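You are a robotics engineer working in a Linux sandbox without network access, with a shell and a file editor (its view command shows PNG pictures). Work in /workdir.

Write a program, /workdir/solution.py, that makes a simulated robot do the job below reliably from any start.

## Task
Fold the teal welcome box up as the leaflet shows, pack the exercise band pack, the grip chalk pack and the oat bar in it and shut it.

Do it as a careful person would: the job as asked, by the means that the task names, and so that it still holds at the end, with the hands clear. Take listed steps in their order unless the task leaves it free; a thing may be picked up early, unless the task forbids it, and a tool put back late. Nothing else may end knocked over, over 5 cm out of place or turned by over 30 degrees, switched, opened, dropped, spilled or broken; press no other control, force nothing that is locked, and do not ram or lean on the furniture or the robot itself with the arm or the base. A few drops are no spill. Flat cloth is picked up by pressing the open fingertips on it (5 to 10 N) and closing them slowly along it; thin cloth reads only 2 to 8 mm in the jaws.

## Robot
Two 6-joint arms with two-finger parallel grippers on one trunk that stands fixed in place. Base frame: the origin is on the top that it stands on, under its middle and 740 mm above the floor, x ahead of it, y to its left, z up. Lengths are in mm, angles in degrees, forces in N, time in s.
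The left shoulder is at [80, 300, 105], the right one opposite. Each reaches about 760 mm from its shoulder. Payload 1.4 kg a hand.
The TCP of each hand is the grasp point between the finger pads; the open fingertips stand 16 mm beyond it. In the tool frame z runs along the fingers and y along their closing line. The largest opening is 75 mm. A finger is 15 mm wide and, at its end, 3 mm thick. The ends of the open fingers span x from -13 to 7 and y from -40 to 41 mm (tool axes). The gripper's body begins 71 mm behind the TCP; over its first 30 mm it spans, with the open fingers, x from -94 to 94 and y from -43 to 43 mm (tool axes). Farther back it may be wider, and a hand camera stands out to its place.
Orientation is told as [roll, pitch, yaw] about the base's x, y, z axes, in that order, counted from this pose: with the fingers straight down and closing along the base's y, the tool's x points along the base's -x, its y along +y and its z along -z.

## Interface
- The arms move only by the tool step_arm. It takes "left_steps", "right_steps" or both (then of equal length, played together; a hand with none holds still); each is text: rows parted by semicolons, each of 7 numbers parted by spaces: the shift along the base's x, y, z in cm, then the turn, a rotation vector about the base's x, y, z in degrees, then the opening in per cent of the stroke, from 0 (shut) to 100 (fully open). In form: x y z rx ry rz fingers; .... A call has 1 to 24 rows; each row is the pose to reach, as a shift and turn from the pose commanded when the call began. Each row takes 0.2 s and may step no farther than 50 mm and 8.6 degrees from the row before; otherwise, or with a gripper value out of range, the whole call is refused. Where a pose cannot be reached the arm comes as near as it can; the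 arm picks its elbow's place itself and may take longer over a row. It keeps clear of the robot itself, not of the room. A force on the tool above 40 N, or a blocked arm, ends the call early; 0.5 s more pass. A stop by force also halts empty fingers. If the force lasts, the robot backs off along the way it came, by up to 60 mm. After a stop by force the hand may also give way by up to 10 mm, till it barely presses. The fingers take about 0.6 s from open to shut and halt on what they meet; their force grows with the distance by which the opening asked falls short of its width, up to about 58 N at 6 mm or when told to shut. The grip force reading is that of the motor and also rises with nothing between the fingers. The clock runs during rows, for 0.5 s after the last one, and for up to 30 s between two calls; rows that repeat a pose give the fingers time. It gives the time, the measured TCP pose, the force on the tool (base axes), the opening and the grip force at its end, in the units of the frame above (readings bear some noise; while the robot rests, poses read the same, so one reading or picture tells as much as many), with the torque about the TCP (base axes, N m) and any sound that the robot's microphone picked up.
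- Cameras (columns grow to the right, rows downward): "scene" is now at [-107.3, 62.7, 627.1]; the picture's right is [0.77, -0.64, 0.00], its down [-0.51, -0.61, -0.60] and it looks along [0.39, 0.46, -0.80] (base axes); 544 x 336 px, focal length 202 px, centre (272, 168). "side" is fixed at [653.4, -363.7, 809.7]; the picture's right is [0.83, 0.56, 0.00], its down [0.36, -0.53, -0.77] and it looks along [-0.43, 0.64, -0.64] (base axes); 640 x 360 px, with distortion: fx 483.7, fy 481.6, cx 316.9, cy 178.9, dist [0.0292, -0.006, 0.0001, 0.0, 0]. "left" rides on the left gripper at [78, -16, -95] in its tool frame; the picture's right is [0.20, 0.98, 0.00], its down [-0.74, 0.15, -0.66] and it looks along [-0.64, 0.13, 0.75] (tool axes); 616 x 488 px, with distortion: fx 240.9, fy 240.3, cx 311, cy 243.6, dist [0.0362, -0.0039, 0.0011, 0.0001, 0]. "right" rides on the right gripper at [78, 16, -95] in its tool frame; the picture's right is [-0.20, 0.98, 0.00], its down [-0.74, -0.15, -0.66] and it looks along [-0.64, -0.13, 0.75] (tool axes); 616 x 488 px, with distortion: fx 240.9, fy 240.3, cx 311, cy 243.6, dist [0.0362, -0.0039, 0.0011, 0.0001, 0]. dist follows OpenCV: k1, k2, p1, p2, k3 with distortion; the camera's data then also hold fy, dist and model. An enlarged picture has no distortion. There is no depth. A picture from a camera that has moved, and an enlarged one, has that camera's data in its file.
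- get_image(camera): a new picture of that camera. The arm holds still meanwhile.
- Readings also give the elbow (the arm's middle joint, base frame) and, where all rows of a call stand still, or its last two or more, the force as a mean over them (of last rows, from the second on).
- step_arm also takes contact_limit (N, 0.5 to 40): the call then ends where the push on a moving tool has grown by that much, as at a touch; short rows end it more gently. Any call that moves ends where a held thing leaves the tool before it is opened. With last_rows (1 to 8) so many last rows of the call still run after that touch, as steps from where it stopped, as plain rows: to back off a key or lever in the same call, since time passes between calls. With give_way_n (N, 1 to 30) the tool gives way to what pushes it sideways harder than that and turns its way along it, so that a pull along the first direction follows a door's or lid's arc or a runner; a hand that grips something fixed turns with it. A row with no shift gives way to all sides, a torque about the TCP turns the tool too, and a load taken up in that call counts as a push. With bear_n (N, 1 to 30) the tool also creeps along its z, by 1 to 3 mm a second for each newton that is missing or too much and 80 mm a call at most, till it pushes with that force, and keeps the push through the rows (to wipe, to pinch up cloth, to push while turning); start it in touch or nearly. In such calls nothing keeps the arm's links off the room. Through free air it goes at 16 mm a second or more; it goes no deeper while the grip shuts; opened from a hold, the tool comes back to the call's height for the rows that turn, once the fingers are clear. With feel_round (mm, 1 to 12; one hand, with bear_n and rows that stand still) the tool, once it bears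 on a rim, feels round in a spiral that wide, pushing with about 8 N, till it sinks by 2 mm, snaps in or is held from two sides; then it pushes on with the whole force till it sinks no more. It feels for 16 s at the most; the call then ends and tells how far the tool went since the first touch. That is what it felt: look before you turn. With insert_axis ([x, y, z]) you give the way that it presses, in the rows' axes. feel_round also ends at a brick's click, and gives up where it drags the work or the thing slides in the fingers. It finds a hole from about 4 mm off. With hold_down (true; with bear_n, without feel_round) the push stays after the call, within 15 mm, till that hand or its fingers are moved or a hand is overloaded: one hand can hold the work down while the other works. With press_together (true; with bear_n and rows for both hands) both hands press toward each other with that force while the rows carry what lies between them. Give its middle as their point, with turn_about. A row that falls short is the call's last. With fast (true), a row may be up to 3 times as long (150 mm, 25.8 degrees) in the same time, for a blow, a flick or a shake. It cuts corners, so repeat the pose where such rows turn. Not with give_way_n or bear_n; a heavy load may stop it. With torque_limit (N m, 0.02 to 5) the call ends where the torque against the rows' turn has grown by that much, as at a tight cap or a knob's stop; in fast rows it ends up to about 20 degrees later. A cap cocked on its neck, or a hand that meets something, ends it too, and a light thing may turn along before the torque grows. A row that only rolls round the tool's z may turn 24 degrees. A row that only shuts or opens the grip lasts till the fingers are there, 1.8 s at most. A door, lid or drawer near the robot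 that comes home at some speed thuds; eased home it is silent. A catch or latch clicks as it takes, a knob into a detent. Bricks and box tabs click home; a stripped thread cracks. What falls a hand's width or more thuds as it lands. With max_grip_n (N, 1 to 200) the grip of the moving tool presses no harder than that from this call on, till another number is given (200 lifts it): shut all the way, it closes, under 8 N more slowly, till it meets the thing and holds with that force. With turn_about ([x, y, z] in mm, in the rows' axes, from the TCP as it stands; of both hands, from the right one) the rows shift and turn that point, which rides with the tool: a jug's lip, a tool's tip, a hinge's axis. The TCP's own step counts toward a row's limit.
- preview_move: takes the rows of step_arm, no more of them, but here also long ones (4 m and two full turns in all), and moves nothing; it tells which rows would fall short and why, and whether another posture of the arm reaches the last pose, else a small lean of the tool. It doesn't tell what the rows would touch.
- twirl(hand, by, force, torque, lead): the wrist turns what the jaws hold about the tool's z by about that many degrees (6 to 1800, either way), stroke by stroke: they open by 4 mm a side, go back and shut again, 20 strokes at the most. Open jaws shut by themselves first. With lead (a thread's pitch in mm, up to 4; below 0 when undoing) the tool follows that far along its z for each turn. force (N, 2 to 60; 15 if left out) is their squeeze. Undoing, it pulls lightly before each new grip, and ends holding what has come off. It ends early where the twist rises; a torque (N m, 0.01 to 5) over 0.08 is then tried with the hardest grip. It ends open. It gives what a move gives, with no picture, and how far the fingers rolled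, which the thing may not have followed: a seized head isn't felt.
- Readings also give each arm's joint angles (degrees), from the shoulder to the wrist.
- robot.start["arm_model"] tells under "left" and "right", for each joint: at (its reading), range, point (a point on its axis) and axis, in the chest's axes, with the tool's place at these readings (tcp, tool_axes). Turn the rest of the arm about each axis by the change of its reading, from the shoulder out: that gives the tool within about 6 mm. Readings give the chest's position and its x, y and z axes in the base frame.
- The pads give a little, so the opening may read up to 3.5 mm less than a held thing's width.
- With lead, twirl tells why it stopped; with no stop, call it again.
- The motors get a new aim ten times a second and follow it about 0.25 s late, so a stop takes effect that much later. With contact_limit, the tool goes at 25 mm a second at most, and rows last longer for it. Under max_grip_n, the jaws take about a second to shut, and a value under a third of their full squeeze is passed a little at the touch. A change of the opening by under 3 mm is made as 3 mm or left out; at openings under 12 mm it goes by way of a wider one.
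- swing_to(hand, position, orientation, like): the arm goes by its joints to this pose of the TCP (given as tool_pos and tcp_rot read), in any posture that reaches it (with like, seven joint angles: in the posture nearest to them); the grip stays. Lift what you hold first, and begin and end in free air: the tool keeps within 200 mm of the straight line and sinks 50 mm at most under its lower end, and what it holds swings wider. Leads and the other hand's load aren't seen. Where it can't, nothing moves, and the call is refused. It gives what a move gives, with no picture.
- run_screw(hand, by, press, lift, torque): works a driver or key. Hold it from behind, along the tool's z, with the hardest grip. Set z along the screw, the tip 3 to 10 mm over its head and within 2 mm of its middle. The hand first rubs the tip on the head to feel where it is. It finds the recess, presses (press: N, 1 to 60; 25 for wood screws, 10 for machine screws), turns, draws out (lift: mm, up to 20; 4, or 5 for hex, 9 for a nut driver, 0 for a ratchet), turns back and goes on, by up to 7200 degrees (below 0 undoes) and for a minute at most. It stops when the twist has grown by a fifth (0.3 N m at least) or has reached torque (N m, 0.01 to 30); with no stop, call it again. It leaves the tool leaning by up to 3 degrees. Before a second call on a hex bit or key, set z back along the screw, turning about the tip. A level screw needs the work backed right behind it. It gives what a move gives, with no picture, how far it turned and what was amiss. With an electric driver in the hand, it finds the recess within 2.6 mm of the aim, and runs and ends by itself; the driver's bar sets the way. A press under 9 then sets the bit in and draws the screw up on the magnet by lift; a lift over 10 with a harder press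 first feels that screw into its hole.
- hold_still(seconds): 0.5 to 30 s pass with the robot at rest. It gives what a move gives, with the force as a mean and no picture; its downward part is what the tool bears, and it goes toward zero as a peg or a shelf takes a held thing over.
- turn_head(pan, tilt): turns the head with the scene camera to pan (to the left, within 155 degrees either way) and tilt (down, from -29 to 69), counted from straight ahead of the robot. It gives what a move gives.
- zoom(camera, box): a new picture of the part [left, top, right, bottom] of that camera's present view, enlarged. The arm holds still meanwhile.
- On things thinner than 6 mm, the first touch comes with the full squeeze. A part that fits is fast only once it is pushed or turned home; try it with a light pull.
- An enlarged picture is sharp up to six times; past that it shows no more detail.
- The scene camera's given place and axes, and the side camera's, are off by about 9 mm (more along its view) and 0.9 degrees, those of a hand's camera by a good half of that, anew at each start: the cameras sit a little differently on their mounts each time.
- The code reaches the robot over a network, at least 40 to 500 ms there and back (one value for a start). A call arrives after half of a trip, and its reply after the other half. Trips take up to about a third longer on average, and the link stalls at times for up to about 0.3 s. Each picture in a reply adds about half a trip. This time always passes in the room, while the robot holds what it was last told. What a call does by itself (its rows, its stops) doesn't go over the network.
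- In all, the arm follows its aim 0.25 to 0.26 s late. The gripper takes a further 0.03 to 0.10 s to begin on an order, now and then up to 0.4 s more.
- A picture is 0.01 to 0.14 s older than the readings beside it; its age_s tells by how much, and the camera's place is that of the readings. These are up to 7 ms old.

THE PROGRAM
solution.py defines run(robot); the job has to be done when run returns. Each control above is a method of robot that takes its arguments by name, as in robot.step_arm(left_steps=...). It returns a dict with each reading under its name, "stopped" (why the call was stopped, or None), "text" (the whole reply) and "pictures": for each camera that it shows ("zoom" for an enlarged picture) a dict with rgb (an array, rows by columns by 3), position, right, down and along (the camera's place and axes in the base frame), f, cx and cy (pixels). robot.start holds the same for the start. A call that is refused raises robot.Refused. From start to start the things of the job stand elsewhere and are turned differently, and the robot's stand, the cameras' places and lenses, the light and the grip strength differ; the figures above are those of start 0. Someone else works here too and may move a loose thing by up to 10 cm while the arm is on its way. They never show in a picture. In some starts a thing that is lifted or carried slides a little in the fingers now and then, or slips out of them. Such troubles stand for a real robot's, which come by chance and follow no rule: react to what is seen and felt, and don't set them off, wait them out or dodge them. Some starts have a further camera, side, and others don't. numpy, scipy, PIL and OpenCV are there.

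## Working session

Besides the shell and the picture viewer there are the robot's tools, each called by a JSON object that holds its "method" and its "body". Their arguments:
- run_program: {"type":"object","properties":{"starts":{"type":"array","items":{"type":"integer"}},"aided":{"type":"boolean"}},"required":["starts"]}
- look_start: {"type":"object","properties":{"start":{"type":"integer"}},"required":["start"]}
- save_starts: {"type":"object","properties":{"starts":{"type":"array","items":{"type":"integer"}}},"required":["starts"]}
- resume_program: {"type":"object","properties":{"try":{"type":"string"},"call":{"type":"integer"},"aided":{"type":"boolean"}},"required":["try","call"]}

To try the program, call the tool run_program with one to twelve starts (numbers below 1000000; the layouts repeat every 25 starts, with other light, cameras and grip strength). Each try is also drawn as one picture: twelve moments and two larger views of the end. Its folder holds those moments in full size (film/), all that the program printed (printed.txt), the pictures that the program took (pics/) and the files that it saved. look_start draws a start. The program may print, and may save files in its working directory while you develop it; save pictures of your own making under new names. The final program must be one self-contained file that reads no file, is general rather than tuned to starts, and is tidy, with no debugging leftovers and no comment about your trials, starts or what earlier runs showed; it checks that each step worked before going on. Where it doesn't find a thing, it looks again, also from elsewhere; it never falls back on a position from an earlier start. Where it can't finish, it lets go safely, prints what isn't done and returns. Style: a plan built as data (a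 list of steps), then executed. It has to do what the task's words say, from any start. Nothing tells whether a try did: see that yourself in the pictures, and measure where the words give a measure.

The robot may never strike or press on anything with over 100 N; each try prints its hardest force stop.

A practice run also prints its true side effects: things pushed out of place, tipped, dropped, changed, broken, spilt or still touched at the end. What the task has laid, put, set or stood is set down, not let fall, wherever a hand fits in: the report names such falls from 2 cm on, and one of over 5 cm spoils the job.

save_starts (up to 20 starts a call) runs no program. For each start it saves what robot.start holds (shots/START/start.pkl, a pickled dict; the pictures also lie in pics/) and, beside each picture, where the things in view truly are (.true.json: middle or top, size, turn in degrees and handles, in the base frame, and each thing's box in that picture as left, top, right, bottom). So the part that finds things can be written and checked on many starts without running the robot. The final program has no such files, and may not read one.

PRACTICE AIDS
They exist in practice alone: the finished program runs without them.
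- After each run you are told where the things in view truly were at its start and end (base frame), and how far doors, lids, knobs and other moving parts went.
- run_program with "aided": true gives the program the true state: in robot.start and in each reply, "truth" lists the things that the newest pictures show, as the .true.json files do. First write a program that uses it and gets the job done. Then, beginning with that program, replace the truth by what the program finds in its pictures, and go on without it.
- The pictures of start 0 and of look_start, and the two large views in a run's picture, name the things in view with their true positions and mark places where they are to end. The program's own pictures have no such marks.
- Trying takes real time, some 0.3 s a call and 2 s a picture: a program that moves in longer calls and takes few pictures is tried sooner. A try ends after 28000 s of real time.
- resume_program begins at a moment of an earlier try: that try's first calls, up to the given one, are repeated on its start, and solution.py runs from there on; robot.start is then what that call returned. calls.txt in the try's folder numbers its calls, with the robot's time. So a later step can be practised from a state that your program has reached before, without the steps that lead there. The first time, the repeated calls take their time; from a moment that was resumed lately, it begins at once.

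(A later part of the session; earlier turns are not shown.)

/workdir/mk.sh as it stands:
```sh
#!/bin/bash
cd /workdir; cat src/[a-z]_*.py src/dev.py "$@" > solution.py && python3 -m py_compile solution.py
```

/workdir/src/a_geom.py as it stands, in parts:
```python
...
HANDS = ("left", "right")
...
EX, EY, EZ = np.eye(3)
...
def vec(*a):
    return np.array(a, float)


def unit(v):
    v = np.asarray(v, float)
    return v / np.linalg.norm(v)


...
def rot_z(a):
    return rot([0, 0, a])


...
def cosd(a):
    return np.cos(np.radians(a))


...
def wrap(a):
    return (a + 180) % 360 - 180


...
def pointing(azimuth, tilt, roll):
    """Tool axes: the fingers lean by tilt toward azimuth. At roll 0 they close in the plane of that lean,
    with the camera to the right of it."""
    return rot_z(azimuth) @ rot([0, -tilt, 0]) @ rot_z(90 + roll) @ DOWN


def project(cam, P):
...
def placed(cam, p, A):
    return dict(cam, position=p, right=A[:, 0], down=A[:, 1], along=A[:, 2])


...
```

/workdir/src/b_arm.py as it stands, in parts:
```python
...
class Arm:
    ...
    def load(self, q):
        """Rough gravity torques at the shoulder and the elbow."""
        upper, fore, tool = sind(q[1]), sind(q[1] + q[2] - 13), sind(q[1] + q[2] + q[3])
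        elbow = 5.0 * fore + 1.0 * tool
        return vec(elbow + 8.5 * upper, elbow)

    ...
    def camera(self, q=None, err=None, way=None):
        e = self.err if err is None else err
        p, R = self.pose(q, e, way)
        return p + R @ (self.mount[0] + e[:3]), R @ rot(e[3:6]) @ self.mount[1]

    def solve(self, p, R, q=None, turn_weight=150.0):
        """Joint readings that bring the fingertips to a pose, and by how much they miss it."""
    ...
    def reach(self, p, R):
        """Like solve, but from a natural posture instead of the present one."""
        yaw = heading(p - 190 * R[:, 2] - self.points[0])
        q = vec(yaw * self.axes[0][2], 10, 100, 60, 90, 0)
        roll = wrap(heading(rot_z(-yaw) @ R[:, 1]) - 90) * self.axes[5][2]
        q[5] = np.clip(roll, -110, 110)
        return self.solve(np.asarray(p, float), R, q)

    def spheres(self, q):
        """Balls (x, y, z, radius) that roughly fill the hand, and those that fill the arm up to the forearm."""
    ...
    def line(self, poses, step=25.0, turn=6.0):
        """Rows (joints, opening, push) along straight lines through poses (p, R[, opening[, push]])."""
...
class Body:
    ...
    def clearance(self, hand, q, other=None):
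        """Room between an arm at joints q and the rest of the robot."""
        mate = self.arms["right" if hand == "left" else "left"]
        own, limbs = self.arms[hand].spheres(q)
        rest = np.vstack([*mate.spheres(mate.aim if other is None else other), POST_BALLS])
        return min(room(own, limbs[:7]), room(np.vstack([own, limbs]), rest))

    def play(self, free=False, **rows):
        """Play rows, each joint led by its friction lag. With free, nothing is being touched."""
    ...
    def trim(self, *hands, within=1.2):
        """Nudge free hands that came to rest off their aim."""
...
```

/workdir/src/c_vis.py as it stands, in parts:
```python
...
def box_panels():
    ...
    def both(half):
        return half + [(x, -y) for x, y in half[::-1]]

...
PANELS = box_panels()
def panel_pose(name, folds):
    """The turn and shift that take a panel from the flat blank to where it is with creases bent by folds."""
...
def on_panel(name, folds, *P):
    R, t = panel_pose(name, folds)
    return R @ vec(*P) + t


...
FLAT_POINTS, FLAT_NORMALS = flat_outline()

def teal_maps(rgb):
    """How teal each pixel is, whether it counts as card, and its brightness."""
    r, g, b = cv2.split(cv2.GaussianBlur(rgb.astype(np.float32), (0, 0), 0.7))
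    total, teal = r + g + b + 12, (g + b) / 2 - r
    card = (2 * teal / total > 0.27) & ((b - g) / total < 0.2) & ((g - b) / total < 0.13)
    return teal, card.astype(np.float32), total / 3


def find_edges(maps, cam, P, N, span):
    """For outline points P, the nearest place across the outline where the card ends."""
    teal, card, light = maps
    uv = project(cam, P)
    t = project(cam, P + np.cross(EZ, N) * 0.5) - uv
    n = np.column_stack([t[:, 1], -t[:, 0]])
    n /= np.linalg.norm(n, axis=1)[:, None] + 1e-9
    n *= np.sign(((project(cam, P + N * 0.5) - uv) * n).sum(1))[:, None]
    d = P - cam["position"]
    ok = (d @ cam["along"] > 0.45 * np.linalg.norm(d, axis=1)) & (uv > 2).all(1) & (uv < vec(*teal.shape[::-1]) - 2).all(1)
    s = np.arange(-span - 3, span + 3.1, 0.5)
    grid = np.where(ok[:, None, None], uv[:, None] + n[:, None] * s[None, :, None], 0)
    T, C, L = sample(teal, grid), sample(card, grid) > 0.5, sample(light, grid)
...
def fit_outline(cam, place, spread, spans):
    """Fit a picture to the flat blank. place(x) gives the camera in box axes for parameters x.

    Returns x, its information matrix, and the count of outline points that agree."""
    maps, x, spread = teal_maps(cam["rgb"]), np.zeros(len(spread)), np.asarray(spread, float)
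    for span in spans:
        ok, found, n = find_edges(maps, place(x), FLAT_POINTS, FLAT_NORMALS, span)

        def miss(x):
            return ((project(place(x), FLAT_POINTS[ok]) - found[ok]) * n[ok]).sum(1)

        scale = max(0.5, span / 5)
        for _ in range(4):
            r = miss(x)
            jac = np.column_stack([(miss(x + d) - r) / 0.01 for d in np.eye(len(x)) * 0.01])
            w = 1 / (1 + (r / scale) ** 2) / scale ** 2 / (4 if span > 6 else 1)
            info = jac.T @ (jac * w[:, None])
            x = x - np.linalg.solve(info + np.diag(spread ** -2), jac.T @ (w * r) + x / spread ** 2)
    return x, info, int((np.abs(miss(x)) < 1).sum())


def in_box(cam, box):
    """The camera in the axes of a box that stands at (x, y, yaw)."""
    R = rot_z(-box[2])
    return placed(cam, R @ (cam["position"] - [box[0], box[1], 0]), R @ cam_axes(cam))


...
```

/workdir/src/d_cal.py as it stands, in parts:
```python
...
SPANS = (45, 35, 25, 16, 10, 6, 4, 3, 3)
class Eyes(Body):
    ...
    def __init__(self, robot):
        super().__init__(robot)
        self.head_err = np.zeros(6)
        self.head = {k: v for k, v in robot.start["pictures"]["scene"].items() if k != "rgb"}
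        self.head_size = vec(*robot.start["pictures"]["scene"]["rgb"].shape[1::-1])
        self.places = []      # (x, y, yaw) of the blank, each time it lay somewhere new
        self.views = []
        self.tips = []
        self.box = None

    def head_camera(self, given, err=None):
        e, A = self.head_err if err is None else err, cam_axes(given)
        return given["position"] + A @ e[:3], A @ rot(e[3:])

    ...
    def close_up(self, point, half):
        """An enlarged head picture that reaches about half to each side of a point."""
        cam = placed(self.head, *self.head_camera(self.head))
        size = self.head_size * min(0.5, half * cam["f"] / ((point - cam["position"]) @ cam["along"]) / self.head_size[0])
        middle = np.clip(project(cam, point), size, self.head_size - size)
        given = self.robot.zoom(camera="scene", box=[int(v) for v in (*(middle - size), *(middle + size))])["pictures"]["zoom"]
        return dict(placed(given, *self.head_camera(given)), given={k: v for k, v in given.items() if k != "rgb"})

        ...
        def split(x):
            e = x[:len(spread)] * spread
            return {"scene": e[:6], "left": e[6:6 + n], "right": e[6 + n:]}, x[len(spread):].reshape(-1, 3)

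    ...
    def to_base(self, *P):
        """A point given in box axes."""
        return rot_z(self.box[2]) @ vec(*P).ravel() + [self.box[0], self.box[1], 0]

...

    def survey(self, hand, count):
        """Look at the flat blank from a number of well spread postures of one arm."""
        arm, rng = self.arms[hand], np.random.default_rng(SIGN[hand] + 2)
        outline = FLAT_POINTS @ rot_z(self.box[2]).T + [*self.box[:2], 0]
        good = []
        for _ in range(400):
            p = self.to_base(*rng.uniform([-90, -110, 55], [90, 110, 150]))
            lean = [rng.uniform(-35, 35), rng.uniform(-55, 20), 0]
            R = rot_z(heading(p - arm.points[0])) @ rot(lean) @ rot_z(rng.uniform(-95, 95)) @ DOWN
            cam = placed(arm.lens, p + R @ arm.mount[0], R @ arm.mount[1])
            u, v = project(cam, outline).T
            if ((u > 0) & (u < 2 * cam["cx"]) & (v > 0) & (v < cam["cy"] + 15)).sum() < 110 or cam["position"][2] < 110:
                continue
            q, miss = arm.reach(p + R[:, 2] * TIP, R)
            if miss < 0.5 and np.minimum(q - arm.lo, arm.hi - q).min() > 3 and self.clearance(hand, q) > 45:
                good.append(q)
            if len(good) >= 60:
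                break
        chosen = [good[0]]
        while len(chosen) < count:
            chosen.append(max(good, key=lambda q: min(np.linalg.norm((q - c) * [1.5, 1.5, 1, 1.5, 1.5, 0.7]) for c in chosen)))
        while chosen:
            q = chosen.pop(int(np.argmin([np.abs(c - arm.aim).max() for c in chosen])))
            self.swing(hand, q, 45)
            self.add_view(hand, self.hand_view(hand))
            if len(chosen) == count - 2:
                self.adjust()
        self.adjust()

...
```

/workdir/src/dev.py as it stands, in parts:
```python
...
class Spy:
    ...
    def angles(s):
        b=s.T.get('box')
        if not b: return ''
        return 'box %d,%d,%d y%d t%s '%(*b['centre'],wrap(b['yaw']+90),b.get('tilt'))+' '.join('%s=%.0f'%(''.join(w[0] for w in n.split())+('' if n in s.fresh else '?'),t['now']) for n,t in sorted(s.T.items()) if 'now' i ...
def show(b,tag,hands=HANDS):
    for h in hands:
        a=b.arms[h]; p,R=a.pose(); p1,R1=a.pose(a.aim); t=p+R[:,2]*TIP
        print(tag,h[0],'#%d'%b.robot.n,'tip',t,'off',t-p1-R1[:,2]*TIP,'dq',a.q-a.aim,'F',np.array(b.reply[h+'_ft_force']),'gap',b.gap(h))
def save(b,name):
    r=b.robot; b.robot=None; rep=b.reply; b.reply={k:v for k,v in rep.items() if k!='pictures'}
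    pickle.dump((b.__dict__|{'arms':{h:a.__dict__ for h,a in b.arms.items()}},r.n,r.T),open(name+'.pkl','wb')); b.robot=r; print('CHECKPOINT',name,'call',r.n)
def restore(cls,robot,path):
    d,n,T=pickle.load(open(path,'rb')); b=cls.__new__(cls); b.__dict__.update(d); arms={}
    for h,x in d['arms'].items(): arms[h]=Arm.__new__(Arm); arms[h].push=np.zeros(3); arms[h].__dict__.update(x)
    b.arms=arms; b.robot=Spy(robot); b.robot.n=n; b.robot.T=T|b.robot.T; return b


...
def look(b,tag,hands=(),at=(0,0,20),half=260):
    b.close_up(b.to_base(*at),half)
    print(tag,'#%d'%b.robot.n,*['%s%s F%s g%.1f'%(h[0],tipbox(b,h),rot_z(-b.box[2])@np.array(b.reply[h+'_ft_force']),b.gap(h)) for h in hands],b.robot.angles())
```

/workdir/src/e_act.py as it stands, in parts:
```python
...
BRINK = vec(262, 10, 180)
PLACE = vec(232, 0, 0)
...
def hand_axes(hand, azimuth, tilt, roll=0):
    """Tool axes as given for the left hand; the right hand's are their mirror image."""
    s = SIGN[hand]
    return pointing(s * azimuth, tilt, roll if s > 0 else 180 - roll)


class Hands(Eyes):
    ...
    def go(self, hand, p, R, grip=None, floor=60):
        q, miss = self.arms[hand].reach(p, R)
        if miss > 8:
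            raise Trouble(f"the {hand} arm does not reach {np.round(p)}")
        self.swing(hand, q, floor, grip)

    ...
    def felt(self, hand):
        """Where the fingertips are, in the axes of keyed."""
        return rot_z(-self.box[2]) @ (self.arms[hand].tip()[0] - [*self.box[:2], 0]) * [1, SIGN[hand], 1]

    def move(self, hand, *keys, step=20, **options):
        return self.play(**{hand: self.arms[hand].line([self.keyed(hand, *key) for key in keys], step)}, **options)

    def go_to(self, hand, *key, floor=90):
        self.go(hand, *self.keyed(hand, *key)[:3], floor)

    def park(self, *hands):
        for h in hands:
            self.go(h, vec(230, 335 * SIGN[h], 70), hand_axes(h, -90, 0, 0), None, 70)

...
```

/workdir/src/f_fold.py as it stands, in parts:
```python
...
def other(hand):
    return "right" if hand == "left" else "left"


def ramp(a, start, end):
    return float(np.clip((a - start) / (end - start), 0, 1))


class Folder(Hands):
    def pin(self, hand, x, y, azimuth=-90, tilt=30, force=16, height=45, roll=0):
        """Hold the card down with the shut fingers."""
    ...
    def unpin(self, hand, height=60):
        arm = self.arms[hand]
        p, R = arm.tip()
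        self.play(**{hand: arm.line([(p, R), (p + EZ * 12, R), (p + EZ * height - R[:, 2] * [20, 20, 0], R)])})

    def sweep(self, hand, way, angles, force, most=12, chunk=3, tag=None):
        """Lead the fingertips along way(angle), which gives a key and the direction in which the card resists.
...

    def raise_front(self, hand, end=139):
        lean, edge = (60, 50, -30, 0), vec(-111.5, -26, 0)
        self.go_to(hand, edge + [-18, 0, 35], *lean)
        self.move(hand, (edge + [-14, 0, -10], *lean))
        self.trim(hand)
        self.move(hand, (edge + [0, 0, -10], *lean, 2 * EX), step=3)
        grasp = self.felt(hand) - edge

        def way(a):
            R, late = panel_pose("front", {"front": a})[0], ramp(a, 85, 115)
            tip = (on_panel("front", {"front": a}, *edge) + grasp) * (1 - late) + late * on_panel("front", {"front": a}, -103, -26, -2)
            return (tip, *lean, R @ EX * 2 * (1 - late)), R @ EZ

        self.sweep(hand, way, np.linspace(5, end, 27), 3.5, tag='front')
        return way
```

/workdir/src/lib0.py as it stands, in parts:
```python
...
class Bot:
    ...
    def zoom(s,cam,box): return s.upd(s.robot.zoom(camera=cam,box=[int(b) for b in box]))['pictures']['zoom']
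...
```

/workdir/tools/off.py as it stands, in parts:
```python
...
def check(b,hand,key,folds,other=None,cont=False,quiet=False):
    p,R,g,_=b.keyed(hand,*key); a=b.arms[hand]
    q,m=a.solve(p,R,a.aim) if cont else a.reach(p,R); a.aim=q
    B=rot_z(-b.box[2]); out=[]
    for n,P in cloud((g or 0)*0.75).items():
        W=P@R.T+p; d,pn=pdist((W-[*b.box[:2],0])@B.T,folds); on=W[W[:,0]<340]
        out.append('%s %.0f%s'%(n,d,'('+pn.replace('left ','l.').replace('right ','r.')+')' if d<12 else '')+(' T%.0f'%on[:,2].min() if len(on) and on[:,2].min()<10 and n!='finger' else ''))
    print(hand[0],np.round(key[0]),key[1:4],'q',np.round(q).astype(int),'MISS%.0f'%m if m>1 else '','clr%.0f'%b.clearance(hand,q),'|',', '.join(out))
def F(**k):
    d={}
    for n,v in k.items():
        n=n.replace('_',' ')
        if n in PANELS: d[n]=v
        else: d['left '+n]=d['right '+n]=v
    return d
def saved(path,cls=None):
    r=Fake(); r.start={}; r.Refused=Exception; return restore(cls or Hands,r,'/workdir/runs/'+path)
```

```bash
cd /workdir
python3 - <<'E'
s=open('src/c_vis.py').read()
s=s.replace('''def teal_maps(rgb):''','''def panel_rims():
    """Each panel's mask, and points round both its faces with their outward normals and whether the edge is cut."""
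    masks, rims = {}, {}
    for name, (_, _, _, outline) in PANELS.items():
        outline = np.array(outline, float)
        masks[name] = cv2.fillPoly(np.zeros((1200, 1200), np.uint8), [np.round(outline * 2 + 600).astype(np.int32)], 1)
        turning = np.sign(cv2.contourArea(outline.astype(np.float32), True))
        rim = []
        for a, b in zip(outline, np.roll(outline, -1, 0)):
            n, t = max(1, round(np.linalg.norm(b - a) / 5)), unit(b - a) * turning
            rim += [[*(a + (b - a) * (k + 0.5) / n), z, t[1], -t[0], 0] for k in range(n) for z in (0, 3)]
        rims[name] = np.array(rim)
    return masks, rims


MASKS, RIMS = panel_rims()


def first_card(origin, points, poses):
    """For rays through points: how far along each the first card lies (1 at the point), and whether it shows a face."""
    near, face = np.full(len(points), np.inf), np.zeros(len(points), bool)
    for name, (R, t) in poses.items():
        o, d = (origin - t) @ R, (points - origin) @ R
        for z in (0, 3):
            s = (z - o[2]) / np.where(np.abs(d[:, 2]) < 1e-6, 1e-6, d[:, 2])
            u, v = np.clip((o[:2] + s[:, None] * d[:, :2]) * 2 + 600.5, 0, 1199).astype(int).T
            hit = (MASKS[name][v, u] > 0) & (s > 0) & (s < near)
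            near[hit], face[hit] = s[hit], (o[2] > 1.5) == (z == 3)
    return near, face


def rim_points(folds, chosen=None):
    """The rim points of the folded box and their normals and tangents, all or only the chosen."""
    parts = []
    for name, rim in RIMS.items():
        R, t = panel_pose(name, folds)
        parts.append(np.hstack([rim[:, :3] @ R.T + t, rim[:, 3:] @ R.T, np.cross(EZ, rim[:, 3:]) @ R.T]))
    parts = np.vstack(parts)
    return np.split(parts if chosen is None else parts[chosen], 3, axis=1)


RIM_PANEL = np.array([name for name, rim in RIMS.items() for _ in rim])


def seen_rims(cam, folds, balls):
    """Which rim points show as an edge of the teal, with no ball of the arms before them."""
    poses, origin = {name: panel_pose(name, folds) for name in PANELS}, cam["position"]
    P, N, T = rim_points(folds)
    rays = (P - origin) / np.linalg.norm(P - origin, axis=1)[:, None]
    out = np.cross(rays, T)
    slant = (out * N).sum(1)
    out *= (np.sign(slant) / np.linalg.norm(out, axis=1))[:, None]
    near, face = first_card(origin, P - N * 1.0, poses)
    seen = face & (np.abs(near - 1) < 0.002) & first_card(origin, P - out * 3, poses)[1]
    for step in (0.9, 1.8):
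        seen &= ~first_card(origin, P + out * step, poses)[1]
    for *middle, radius in balls:
        d = vec(*middle) - origin
        along = rays @ d
        seen &= (d @ d - along ** 2 > (radius + 4) ** 2) | (along > np.linalg.norm(P - origin, axis=1) + radius)
    return np.nonzero(seen)[0]


def teal_maps(rgb):''')
s=s.replace('''def find_edges(maps, cam, P, N, span):
    """For outline points P, the nearest place across the outline where the card ends."""
    teal, card, light = maps
    uv = project(cam, P)
    t = project(cam, P + np.cross(EZ, N) * 0.5) - uv''','''def find_edges(maps, cam, P, N, T, span):
    """For outline points P with normals N and tangents T, the nearest place across the outline where the card ends."""
    teal, card, light = maps
    uv = project(cam, P)
    t = project(cam, P + T * 0.5) - uv''')
s=s.replace("find_edges(maps, place(x), FLAT_POINTS, FLAT_NORMALS, span)","find_edges(maps, place(x), FLAT_POINTS, FLAT_NORMALS, np.cross(EZ, FLAT_NORMALS), span)")
s=s.replace('''def in_box(cam, box):''','''def fit_box(cam, box, folds, spread, balls, spans):
    """Fit the box's place and the angles of the creases named in spread to a picture.

    Returns the place, the angles, their standard errors, and for each panel the rim points that agree and that should show."""
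    maps, names = teal_maps(cam["rgb"]), list(spread)[1:]
    spread = np.r_[spread["box"], [spread[n] for n in names]]
    x = np.zeros(len(spread))

    def state(x):
        return in_box(cam, box + x[:3]), {**folds, **{n: folds.get(n, 0) + v for n, v in zip(names, x[3:])}}

    for span in spans:
        view, bent = state(x)
        R = rot_z(-box[2] - x[2])
        seen = seen_rims(view, bent, np.column_stack([(balls[:, :3] - [*(box + x[:3])[:2], 0]) @ R.T, balls[:, 3]]))
        ok, found, n = find_edges(maps, view, *rim_points(bent, seen), span)

        def miss(x):
            view, bent = state(x)
            return ((project(view, rim_points(bent, seen[ok])[0]) - found[ok]) * n[ok]).sum(1)

        scale = max(0.7, span / 5)
        jac = np.column_stack([(miss(x + d) - miss(x)) / 0.01 for d in np.eye(len(x)) * 0.01])
        for _ in range(4):
            r = miss(x)
            w = 1 / (1 + (r / scale) ** 2) / scale ** 2 / 4
            info = jac.T @ (jac * w[:, None]) + np.diag(spread ** -2.0)
            x = x - np.linalg.solve(info, jac.T @ (w * r) + x / spread ** 2)
    agree = RIM_PANEL[seen[ok][np.abs(miss(x)) < 1.5]]
    errors = dict(zip(["x", "y", "yaw"] + names, np.sqrt(np.diag(np.linalg.inv(info)))))
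    return box + x[:3], state(x)[1], errors, {name: ((agree == name).sum(), (RIM_PANEL[seen] == name).sum()) for name in PANELS}


def in_box(cam, box):''')
open('src/c_vis.py','w').write(s)
E
cat >> tools/off.py <<'E'
import json
from PIL import Image
def loadpic(b,png):
    c=json.load(open(png[:-4]+'.json')); c={k:(np.array(v) if isinstance(v,list) else v) for k,v in c.items()}; c['rgb']=np.array(Image.open(png).convert('RGB'))
    return placed(c,*b.head_camera(c))
def overlay(cam,box,folds,balls=np.zeros((0,4)),s=2):
    im=cv2.resize(cam['rgb'],None,fx=s,fy=s,interpolation=cv2.INTER_CUBIC); v=in_box(cam,box)
    for u in project(v,rim_points(folds,seen_rims(v,folds,balls))[0]): cv2.circle(im,tuple(np.round(u*s-.5).astype(int)),1,(255,0,0),-1)
    return im
E
cat > tmp/t2.py <<'E'
exec(open('/workdir/tools/off.py').read())
import time
b=saved('026_start0/cal.pkl')
f=sorted(glob.glob('runs/030_start0/pics/*zoom.png'))[-1]; cam=loadpic(b,f)
t=time.time(); box,folds,err,cnt=fit_box(cam,b.box,{'front':60},{'box':(10,10,4),'front':15,'left front ear':10},np.zeros((0,4)),(25,16,10,6,4,3)); print(time.time()-t,box,folds,err,cnt)
Image.fromarray(overlay(cam,box,folds)).save('tmp/m.png')
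E
python3 tmp/t2.py
```

```text
<string>:24: RuntimeWarning: invalid value encountered in divide
<string>:449: RuntimeWarning: invalid value encountered in cast
Traceback (most recent call last):
  File "/workdir/tmp/t2.py", line 5, in <module>
    t=time.time(); box,folds,err,cnt=fit_box(cam,b.box,{'front':60},{'box':(10,10,4),'front':15,'left front ear':10},np.zeros((0,4)),(25,16,10,6,4,3)); print(time.time()-t,box,folds,err,cnt)
                                     ~~~~~~~^^^^^^^^^^^^^^^^^^^^^^^^^^^^^^^^^^^^^^^^^^^^^^^^^^^^^^^^^^^^^^^^^^^^^^^^^^^^^^^^^^^^^^^^^^^^^^^^^^^^^^^^^^
  File "<string>", line 561, in fit_box
  File "<string>", line 476, in seen_rims
  File "<string>", line 450, in first_card
IndexError: index -9223372036854775808 is out of bounds for axis 0 with size 1200
```

View /workdir/tmp/m.png

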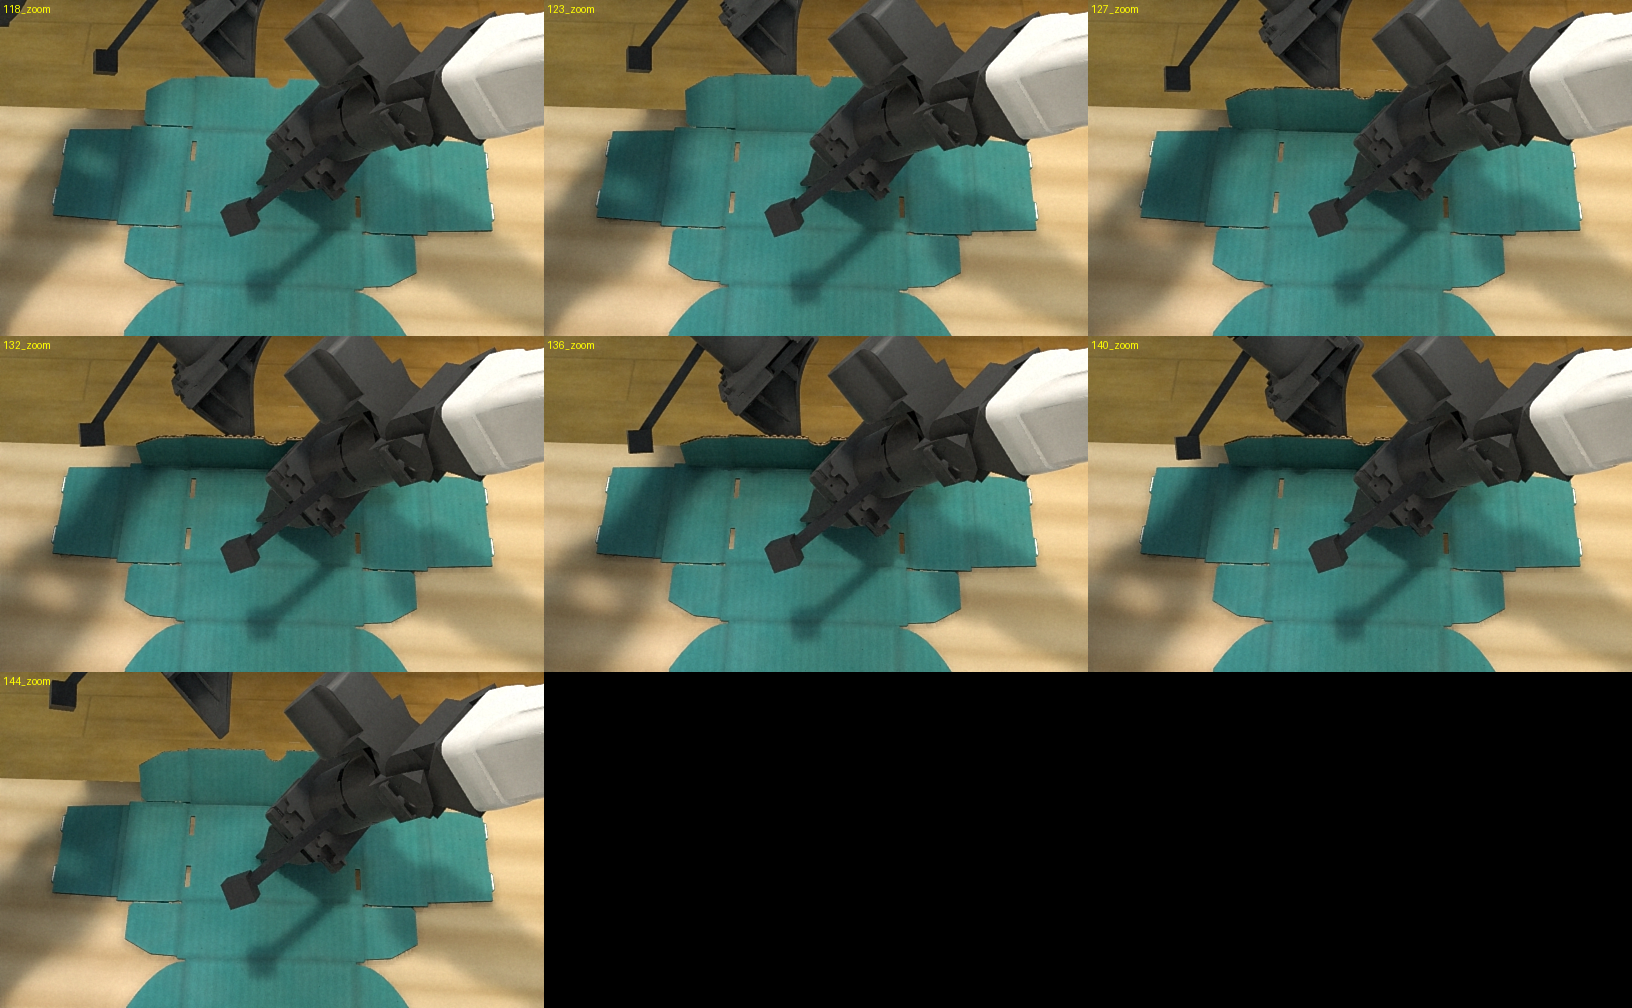

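```bash
cd /workdir; sed -i 's/return half + \[(x, -y) for x, y in half\[::-1\]\]/return half + [(x, -y) for x, y in half[::-1] if y]/' src/c_vis.py; python3 tmp/t2.py
```

```text
0.20259714126586914 [ 249.8   12.  -175.1] {'front': np.float64(51.91154156733403), 'left front ear': np.float64(0.0)} {'x': np.float64(0.17260664365619777), 'y': np.float64(0.1904448710999897), 'yaw': np.float64(0.06355306928162531), 'front': np.float64(0.9769871188815881), 'left front ear': np.float64(10.0)} {'floor': (np.int64(2), np.int64(2)), 'front': (np.int64(29), np.int64(38)), 'back': (np.int64(4), np.int64(6)), 'lid': (np.int64(0), np.int64(4)), 'tuck': (np.int64(0), np.int64(48)), 'left front ear': (np.int64(0), np.int64(19)), 'left back ear': (np.int64(20), np.int64(20)), 'left wing': (np.int64(11), np.int64(31)), 'left wall': (np.int64(4), np.int64(8)), 'left top': (np.int64(1), np.int64(2)), 'left inner': (np.int64(20), np.int64(41)), 'right front ear': (np.int64(19), np.int64(19)), 'right back ear': (np.int64(20), np.int64(20)), 'right wing': (np.int64(5), np.int64(31)), 'right wall': (np.int64(8), np.int64(8)), 'right top': (np.int64(2), np.int64(2)), 'right inner': (np.int64(35), np.int64(41))}
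```

```bash
cd /workdir; cat > tmp/t1.py <<'E'
exec(open('/workdir/tools/off.py').read())
b=saved('026_start0/cal.pkl')
for Y in (-30,30):
  for roll in (0,180):
    b.box=vec(260,10,180); check(b,'left',(vec(-54,Y,30),0,0,roll,0),F(front=90))
    b.box=vec(232,0,0); check(b,'left',(vec(-54,Y,30),0,0,roll,0),F(front=90))
E
python3 tmp/t1.py; sed -n 1,60p runs/024_start0/solution.py >/dev/null; grep -n "def run" -A22 runs/024_start0/solution.py
```

```text
l [-54. -30.  30.] (0, 0, 0) q [ 49  31  83  68  90 -41]  clr178 | finger -1(front), body 56, cam 58, bar 56
l [-54. -30.  30.] (0, 0, 0) q [ 50  16 108  61  76 116] MISS76 clr145 | finger -1(front), body 56, cam 58, bar 56
l [-54. -30.  30.] (0, 0, 180) q [ 35  19 102  62  85 116] MISS25 clr183 | finger -1(front), body 56, cam 58, bar 56
l [-54. -30.  30.] (0, 0, 180) q [ 71  29  86  67  90 -19]  clr127 | finger -1(front), body 56, cam 58, bar 56
l [-54.  30.  30.] (0, 0, 0) q [ 54  42  64  75  90 -36]  clr162 | finger -1(front), body 56, cam 58, bar 56
l [-54.  30.  30.] (0, 0, 0) q [ 44   3 123  59  78 116] MISS61 clr147 | finger -1(front), body 56, cam 58, bar 56
l [-54.  30.  30.] (0, 0, 180) q [ 40  29  88  66  83 116] MISS41 clr192 | finger -1(front), body 56, cam 58, bar 56
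l [-54.  30.  30.] (0, 0, 180) q [ 67  17 103  62  90 -23]  clr128 | finger -1(front), body 56, cam 58, bar 56
901:def run(robot):
902-    b=restore(Folder,robot,'/workdir/runs/023_start0/cal.pkl'); L=b.arms['left']; A=b.arms['right']
903-    b.pin('right',18,45,-90,35); look(b,'pin',['right'])
904-    b.raise_front('left'); look(b,'front'); b.unpin('right'); save(b,'front')
905-    b.pin('right',-15,55,-90,45)
906-    h='left'
907-    b.go_to(h,vec(232,130,40),-90,60,0,0)
908-    b.move(h,(vec(232,100,-22),-90,62),(vec(232,58,-22),-90,62)); look(b,'under',[h])
909-    for a in (0,10,20,30,40,50,60):
910-        b.move(h,(on_panel('back',{'back':a},232,58,-10),-90,62+a/3)); look(b,'a%d'%a,[h])
911-    b.move(h,(b.felt(h)+[30,60,0],-90,70)); look(b,'free')
```

```bash
cd /workdir; python3 - <<'E'
s=open('src/d_cal.py').read()
s=s.replace('''        self.box = None

''','''        self.box = None
        self.folds = {}       # the angle of each crease
        self.shown = {}       # for each panel, the rim points that agreed in the newest picture and that should have

''',1)
s=s.replace('''    def survey(self''','''    def observe(self, spread=None, place=(8, 8, 3), at=(30, 0, 25), half=270):
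        """Measure the box's place, and the creases named in spread, with the head camera."""
        balls = np.vstack([part for arm in self.arms.values() for part in arm.spheres(arm.q)])
        cam = self.close_up(self.to_base(*at), half)
        self.box, self.folds, errors, self.shown = fit_box(cam, self.box, self.folds, {"box": place, **(spread or {})}, balls, SPANS[2:])
        print('  seen #%d' % self.robot.n, self.box, ' '.join('%s=%.0f(%.1f,%d/%d)' % (''.join(w[0] for w in n.split()), self.folds[n], errors[n], *self.shown[n]) for n in spread or {}), '|', self.robot.angles())
        return errors

    def survey(self''')
open('src/d_cal.py','w').write(s)
s=open('src/f_fold.py').read()
s=s[:s.index('    def raise_front')]+'''    def raise_front(self, hand):
        lean, edge = (60, 50, -30, 0), vec(-111.5, -26, 0)
        self.pin(other(hand), -5, 15, 125, 32, 17)
        self.go_to(hand, edge + [-18, 0, 35], *lean)
        self.move(hand, (edge + [-14, 0, -10], *lean))
        self.trim(hand)
        self.move(hand, (edge + [0, 0, -10], *lean, 2 * EX), step=3)
        grasp = self.felt(hand) - edge

        def way(a):
            R = panel_pose("front", {"front": a})[0]
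            return (on_panel("front", {"front": a}, *edge) + grasp, *lean, R @ EX * 2 * (1 - ramp(a, 60, 85))), R @ EZ

        self.sweep(hand, way, np.linspace(6, 94, 15), 4, 6)
        self.move(hand, *[(way(a)[0][0] - [d, 0, 0], *lean) for a, d in ((85, 0), (70, 2), (55, 8))], (vec(-105, -50, 80), *lean))
        self.unpin(other(hand))
        self.folds["front"] = 52

    def carry(self, goal):
        """Take the box by its front wall and bring it toward goal (x, y, yaw), as far as a wrist can turn."""
        start, turn, options = self.box.copy(), wrap(goal[2] - self.box[2]), []

        def held(box, y, roll, z=37):
            return rot_z(box[2]) @ vec(-54, y, z) + [*box[:2], 0], pointing(box[2], 0, roll)

        for hand, y, roll, by in [(h, y, r, t) for h in HANDS for y in (-32, 32) for r in (0, 180) for t in (turn, turn - 360 * np.sign(turn))]:
            arm, way = self.arms[hand], []
            q = arm.reach(*held(start, y, roll))[0]
            for t in np.linspace(0, 1, 19):
                box = start + vec(*(goal[:2] - start[:2]), by) * t
                q, miss = arm.solve(*held(box, y, roll), q)
                if miss > 1 or abs(q[5]) > 110 or self.clearance(hand, q) < 15:
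                    break
                way.append(box)
            if way:
                options.append((abs(wrap(goal[2] - way[-1][2])) + np.linalg.norm(goal[:2] - way[-1][:2]) + abs(by) / 100, hand, y, roll, way))
        _, hand, y, roll, way = min(options, key=lambda option: option[0])
        arm, (p, R) = self.arms[hand], held(start, y, roll, 22)
        aside = rot_z(start[2]) @ EX * min(0, 22 - 57.5 * cosd(self.folds["front"]))
        self.go(hand, p + aside + 55 * EZ, R, 100, 75)
        self.play(**{hand: arm.line([(p + aside, R), (p, R, 45), (p + 5 * EZ, R, 25), (p + 11 * EZ, R, 0), (p + 12 * EZ, R, 0)])})
        look(self,'pinched',[hand])
        self.play(**{hand: arm.line([held(box, y, roll, 34) for box in way], 14, 5)})
        self.box = way[-1]
        look(self,'carried',[hand])
        p, R = held(self.box, y, roll, 34)
        self.play(**{hand: arm.line([(p, R, 20), (p, R, 60), (p, R, 100), (p, R, 100), (p - rot_z(self.box[2]) @ EX * 10 + 50 * EZ, R)])})
        self.park(hand)

    def raise_back(self, hand):
        self.pin(other(hand), 5, 0, -90, 35, 17)
        lean = (-90, 62, 0, 0)
        self.go_to(hand, vec(232, 130, 40), *lean)
        self.move(hand, (vec(232, 100, -22), *lean), (vec(232, 58, -22), *lean))
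        self.move(hand, *[(on_panel("back", {"back": a}, 232, 58, -10), -90, 62 + a / 3) for a in range(0, 61, 10)])
        look(self,'a60',HANDS)
'''
open('src/f_fold.py','w').write(s)
s=open('src/dev.py').read()
s=s.replace("b=cls.__new__(cls); b.__dict__.update(d)","b=cls.__new__(cls); b.folds={}; b.__dict__.update(d)")
open('src/dev.py','w').write(s)
E
cat > exp/e11.py <<'E'
def run(robot):
    b=restore(Folder,robot,'/workdir/runs/026_start0/cal.pkl'); L=b.arms['left']; A=b.arms['right']
    b.raise_front('left'); b.park(*HANDS); b.observe({'front':15}); save(b,'front')
    for _ in range(3):
        b.carry(PLACE); b.observe({'front':5},(15,15,5))
        if abs(wrap(b.box[2]))<3: break
    b.box[2]=wrap(b.box[2]); save(b,'turned')
    b.raise_back('left')
E
./mk.sh exp/e11.py
```

```text
(no output)
```

{"method": "resume_program", "body": {"try": "026_start0", "call": 77, "aided": true}}

```text
start 0: the program ran to its end; ended at 210 s after 52 calls; force stops 0; side effects: welcome is still touched; welcome lid is still touched; welcome flap is still touched; picture: runs/031_start0/film.png
truly, at the start (base frame, mm): teal welcome box middle [217.0, 220.0, 2.0], turned 87.0 degrees; exercise band pack middle [54.0, 572.0, 17.0], turned 91.0 degrees; teal welcome box inside top [213.0, 220.0, 3.0], turned 87.0 degrees; grip chalk pack middle [143.0, 567.0, 17.0], turned 87.0 degrees; oat bar middle [228.0, 563.0, 16.0], turned 84.0 degrees; teal welcome box right front ear middle [304.0, 323.0, 2.0], turned to -0.0 degrees (shut 90.0, open 0.0); teal welcome box front wall middle [299.0, 215.0, 2.0], turned to 0.0 degrees (shut 90.0, open 0.0); teal welcome box right outer wall middle [223.0, 337.0, 2.0], turned to -0.0 degrees (shut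 90.0, open 0.0); teal welcome box right wall top middle [225.0, 369.0, 2.0], turned to 0.0 degrees (shut 90.0, open 0.0); teal welcome box right inner wall middle [227.0, 401.0, 2.0], turned to 0.0 degrees (shut 90.0, open 0.0); teal welcome box left front ear middle [292.0, 106.0, 2.0], turned to -0.0 degrees (shut 90.0, open 0.0); teal welcome box right back ear middle [141.0, 333.0, 2.0], turned to 0.0 degrees (shut 90.0, open 0.0); teal welcome box left outer wall middle [210.0, 102.0, 2.0], turned to -0.0 degrees (shut 90.0, open 0.0); teal welcome box back wall middle [133.0, 225.0, 2.0], turned to -0.0 degrees (shut 90.0, open 0.0); teal welcome box left wall top middle [208.0, 70.0, 2.0], turned to 0.0 degrees (shut 90.0, open 0.0); teal welcome box left inner wall middle [206.0, 38.0, 2.0], turned to 0.0 degrees (shut 90.0, open 0.0)
truly, at the end (base frame, mm): teal welcome box middle [247.0, 0.0, 2.0], turned -88.0 degrees; exercise band pack middle [54.0, 572.0, 17.0], turned 91.0 degrees; teal welcome box inside top [251.0, 0.0, 3.0], turned -88.0 degrees; grip chalk pack middle [143.0, 567.0, 17.0], turned 87.0 degrees; oat bar middle [228.0, 563.0, 16.0], turned 84.0 degrees; teal welcome box left lid wing middle [366.0, 102.0, 88.0], turned to 0.1 degrees (shut 90.0, open 0.0); teal welcome box back wall middle [322.0, 2.0, 22.0], turned to 44.6 degrees (shut 90.0, open 0.0); teal welcome box front wall middle [175.0, -2.0, 23.0], turned to 49.8 degrees (shut 90.0, open 0.0); teal welcome box tuck flap middle [407.0, 5.0, 155.0], turned to 0.0 degrees (shut 90.0, open 0.0); teal welcome box lid middle [369.0, 4.0, 88.0], turned to 15.7 degrees (shut 90.0, open 0.0); teal welcome box right outer wall middle [251.0, -117.0, 2.0], turned to 0.1 degrees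 (shut 90.0, open 0.0); teal welcome box right back ear middle [324.0, -106.0, 21.0], turned to 0.8 degrees (shut 90.0, open 0.0); teal welcome box right front ear middle [179.0, -110.0, 23.0], turned to 0.2 degrees (shut 90.0, open 0.0); teal welcome box left outer wall middle [244.0, 118.0, 2.0], turned to 0.1 degrees (shut 90.0, open 0.0); teal welcome box left back ear middle [318.0, 111.0, 21.0], turned to 0.5 degrees (shut 90.0, open 0.0); teal welcome box right wall top middle [251.0, -149.0, 2.0], turned to -0.1 degrees (shut 90.0, open 0.0)
truly, parts that move: teal welcome box right front ear turns from 90 (shut) to 0 (open) degrees: -0 at the start, -0 to 0.2 on the way, 0.2 at the end; teal welcome box front wall turns from 90 (shut) to 0 (open) degrees: 0 at the start, 0 to 88 on the way, 49.8 at the end; teal welcome box right outer wall turns from 90 (shut) to 0 (open) degrees: -0 at the start, -0 to 0.3 on the way, 0.1 at the end; teal welcome box right wall top turns from 90 (shut) to 0 (open) degrees: 0 at the start, -0.1 to 0 on the way, -0.1 at the end; teal welcome box right inner wall turns from 90 (shut) to 0 (open) degrees: 0 at the start, 0 to 0.1 on the way, 0.1 at the end; teal welcome box left front ear turns from 90 (shut) to 0 (open) degrees: -0 at the start, -0 to -0 on the way, 0 at the end; teal welcome box right back ear turns from 90 (shut) to 0 (open) degrees: 0 at the start, 0 to 0.8 on the way, 0.8 at the end; teal welcome box left outer wall turns from 90 (shut) to 0 (open) degrees: -0 at the start, -0 to 2.7 on the way, 0.1 at the end
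  seen #101 [ 258.7   11.5 -179.7] f=43(1.9,36/38) | box 259,14,2 y-180 t0 fw?=45
CHECKPOINT front call 101
pinched #104 l[-46.7  35.1  46.3] F[ 1.3 -2.4 -2.5] g2.6 box 252,10,6 y-179 t3 bw=3 fw=86
carried #107 l[-35.9  26.8  41.9] F[ 3.4 -1.1  3.8] g2.6 box 252,-16,6 y-31 t3 fw=85 low=3
  seen #110 [264.2 -22.9 -33.3] f=48(0.3,37/37) | box 265,-21,2 y-33 t0 fw?=48
pinched #113 l[-49.4 -33.4  39.5] F[-0.3  0.4 -1.1] g2.6 box 268,-26,5 y-32 t3 bw=2 fw=85
carried #115 l[-53.2 -32.4  35.1] F[-1.5  4.2 -0.8] g2.6 box 234,-1,3 y1 t1 fw=88
  seen #118 [246.6  -1.9   1.4] f=50(0.3,36/36) | box 247,0,2 y2 t0 fw?=50
CHECKPOINT turned call 118
a60 #129 l[156.9  60.3 136.9] F[ 4.5  2.9 -3.4] g0.0 r[ 0.1 -0.3  2. ] F[ 0.  -2.3 17.8] g0.0 box 247,0,2 y2 t0 bw=45 fw=50 l=16
```

```bash
cd /workdir; cat > tmp/t1.py <<'E'
exec(open('/workdir/tools/off.py').read())
b=saved('031_start0/turned.pkl'); b.box=vec(235,0,0)
def tipfor(name,folds,point,lean):
    R,t=panel_pose(name,folds); n=R@EZ; A=hand_axes('left',*lean)
    return R@vec(*point,0)+t-n*(6.5*abs(n@A[:,0])+3*abs(n@A[:,1]))
print('back')
for a,X,az,tilt,roll,off in ((0,232,-90,62,0,22),(20,225,-90,68,0,12),(40,190,-98,72,0,10),(60,150,-105,75,0,8),(80,118,-112,72,0,6),(92,108,-115,65,0,5)):
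    check(b,'left',(on_panel('back',{'back':a},X,62,-off),az,tilt,roll,0),F(front=50,back=a,lid=5))
print('front ear')
for e,az,tilt,roll in ((0,-40,55,0),(0,-40,55,90),(0,-30,50,135),(0,-30,50,180),(0,-45,45,0),(0,-60,58,0),(45,-50,50,0),(90,-70,45,0),(130,-90,40,0)):
    f=F(front=54,back=52,lid=5); f['left front ear']=e
    check(b,'left',(tipfor('left front ear',f,(-88,124),(az,tilt,roll)),az,tilt,roll,0),f)
print('back ear')
for e,az,tilt,roll in ((0,-135,45,0),(0,-135,55,0),(0,-125,55,0),(0,-125,55,-30),(45,-120,50,0),(90,-105,45,0),(130,-90,45,0)):
    f=F(front=54,back=52,lid=5); f['left back ear']=e; f['left front ear']=60
    check(b,'left',(tipfor('left back ear',f,(88,124),(az,tilt,roll)),az,tilt,roll,0),f)
print('pin')
check(b,'right',(vec(0,0,3),-90,35,0,0),F(front=92,back=92))
check(b,'right',(vec(0,0,3),-90,25,0,0),F(front=92,back=92))
check(b,'right',(vec(-15,0,3),-80,35,0,0),F(front=52,back=92,lid=15))
E
python3 tmp/t1.py
```

```text
back
l [232.  62. -22.] (-90, 62, 0) q [10 53 83 29 30 20]  clr196 | finger 9(l.wing), body 16, cam 18, bar 64
l [219.  62.  47.] (-90, 68, 0) q [ 9 44 87 31 24 23]  clr193 | finger 4(lid), body 24, cam 28, bar 67
l [166.  62.  80.] (-98, 72, 0) q [10 39 89 49 19  6]  clr168 | finger -1(l.wing), body 23, cam 34, bar 57
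l [110.  62.  80.] (-105, 75, 0) q [ 12  39  93  64  16 -13]  clr141 | finger -1(l.wing), body 14, cam 35, bar 54
l [72. 62. 63.] (-112, 72, 0) q [ 14  39  95  71  20 -24]  clr126 | finger 1(lid), body 11(l.wing), cam 25, bar 68
l [59. 62. 56.] (-115, 65, 0) q [ 17  35  98  67  27 -19]  clr126 | finger 1(lid), body 8(l.wing), cam 17, bar 80
front ear
l [-80. 124.  25.] (-40, 55, 0) q [ 72 -84 174  47 116 111] MISS11 clr5 | finger 1(l.front ear), body 75, cam 87, bar 74
l [-81. 124.  24.] (-40, 55, 90) q [ 119  -34  174   36  143 -101] MISS14 clr9 | finger 1(l.front ear), body 75, cam 83, bar 88 T-3
l [-81. 124.  24.] (-30, 50, 135) q [112 -21 164  30 139 -57]  clr21 | finger 1(l.front ear), body 73, cam 86, bar 88 T6
l [-80. 124.  25.] (-30, 50, 180) q [104 -24 160  30 137 -23]  clr21 | finger 2(l.front ear), body 73, cam 87, bar 80
l [-80. 124.  24.] (-45, 45, 0) q [ 50 -73 172  40  94  94]  clr10 | finger -0(l.front ear), body 73, cam 85, bar 75
l [-81. 124.  24.] (-60, 58, 0) q [ 17 -67 174  33  56  60] MISS18 clr-17 | finger 0(l.front ear), body 55, cam 90, bar 50
l [-54. 116.  43.] (-50, 50, 0) q [ 33 -64 171  28  78  79]  clr15 | finger 3(l.front ear), body 72, cam 84, bar 69
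l [-42.  91.  52.] (-70, 45, 0) q [ 27 -32 157  22  62  57]  clr60 | finger 6(l.front ear), body 78, cam 83, bar 80
l [-47.  64.  49.] (-90, 40, 0) q [ 33 -13 143  29  57  40]  clr101 | finger 7(l.front ear), body 72, cam 75, bar 64
back ear
l [ 81. 124.  24.] (-135, 45, 0) q [ 17  43  80  85  52 -38]  clr126 | finger -0(l.back ear), body -1(l.wing), cam 73, bar -1(l.wing)
l [ 81. 124.  24.] (-135, 55, 0) q [ 14  45  82  86  45 -43] MISS12 clr127 | finger 1(l.back ear), body 9(l.wing), cam 72, bar 12(l.wing)
l [ 81. 124.  23.] (-125, 55, 0) q [ 11  44  85  84  42 -38]  clr123 | finger -0(l.back ear), body 15, cam 62, bar 15
l [ 79. 124.  25.] (-125, 55, -30) q [ 13  40  88  84  41 -66]  clr165 | finger -0(l.back ear), body 21, cam 60, bar 8(l.wing)
l [ 56. 116.  43.] (-120, 50, 0) q [ 14  31  98  73  43 -25]  clr113 | finger 4(l.back ear), body 17, cam 76, bar 4(l.wing)
l [44. 90. 52.] (-105, 45, 0) q [ 17  15 114  51  45   3]  clr116 | finger 7(l.back ear), body 26, cam 85, bar 2(l.wing)
l [49. 64. 49.] (-90, 45, 0) q [ 21   7 126  30  49  28]  clr139 | finger 8(l.back ear), body 26, cam 49, bar -0(l.wing)
pin
r [0. 0. 3.] (-90, 35, 0) q [ 44   6 133  12  66  50]  clr71 | finger 7(floor), body 3(lid), cam -1(front), bar -1(lid)
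r [0. 0. 3.] (-90, 25, 0) q [ 48   9 124  25  74  50]  clr68 | finger 9(floor), body 3(lid), cam 11(front), bar -1(lid)
r [-15.   0.   3.] (-80, 35, 0) q [ 49  -1 141   6  73  63]  clr79 | finger 7(floor), body 7(lid), cam 11(front), bar -1(lid)
```

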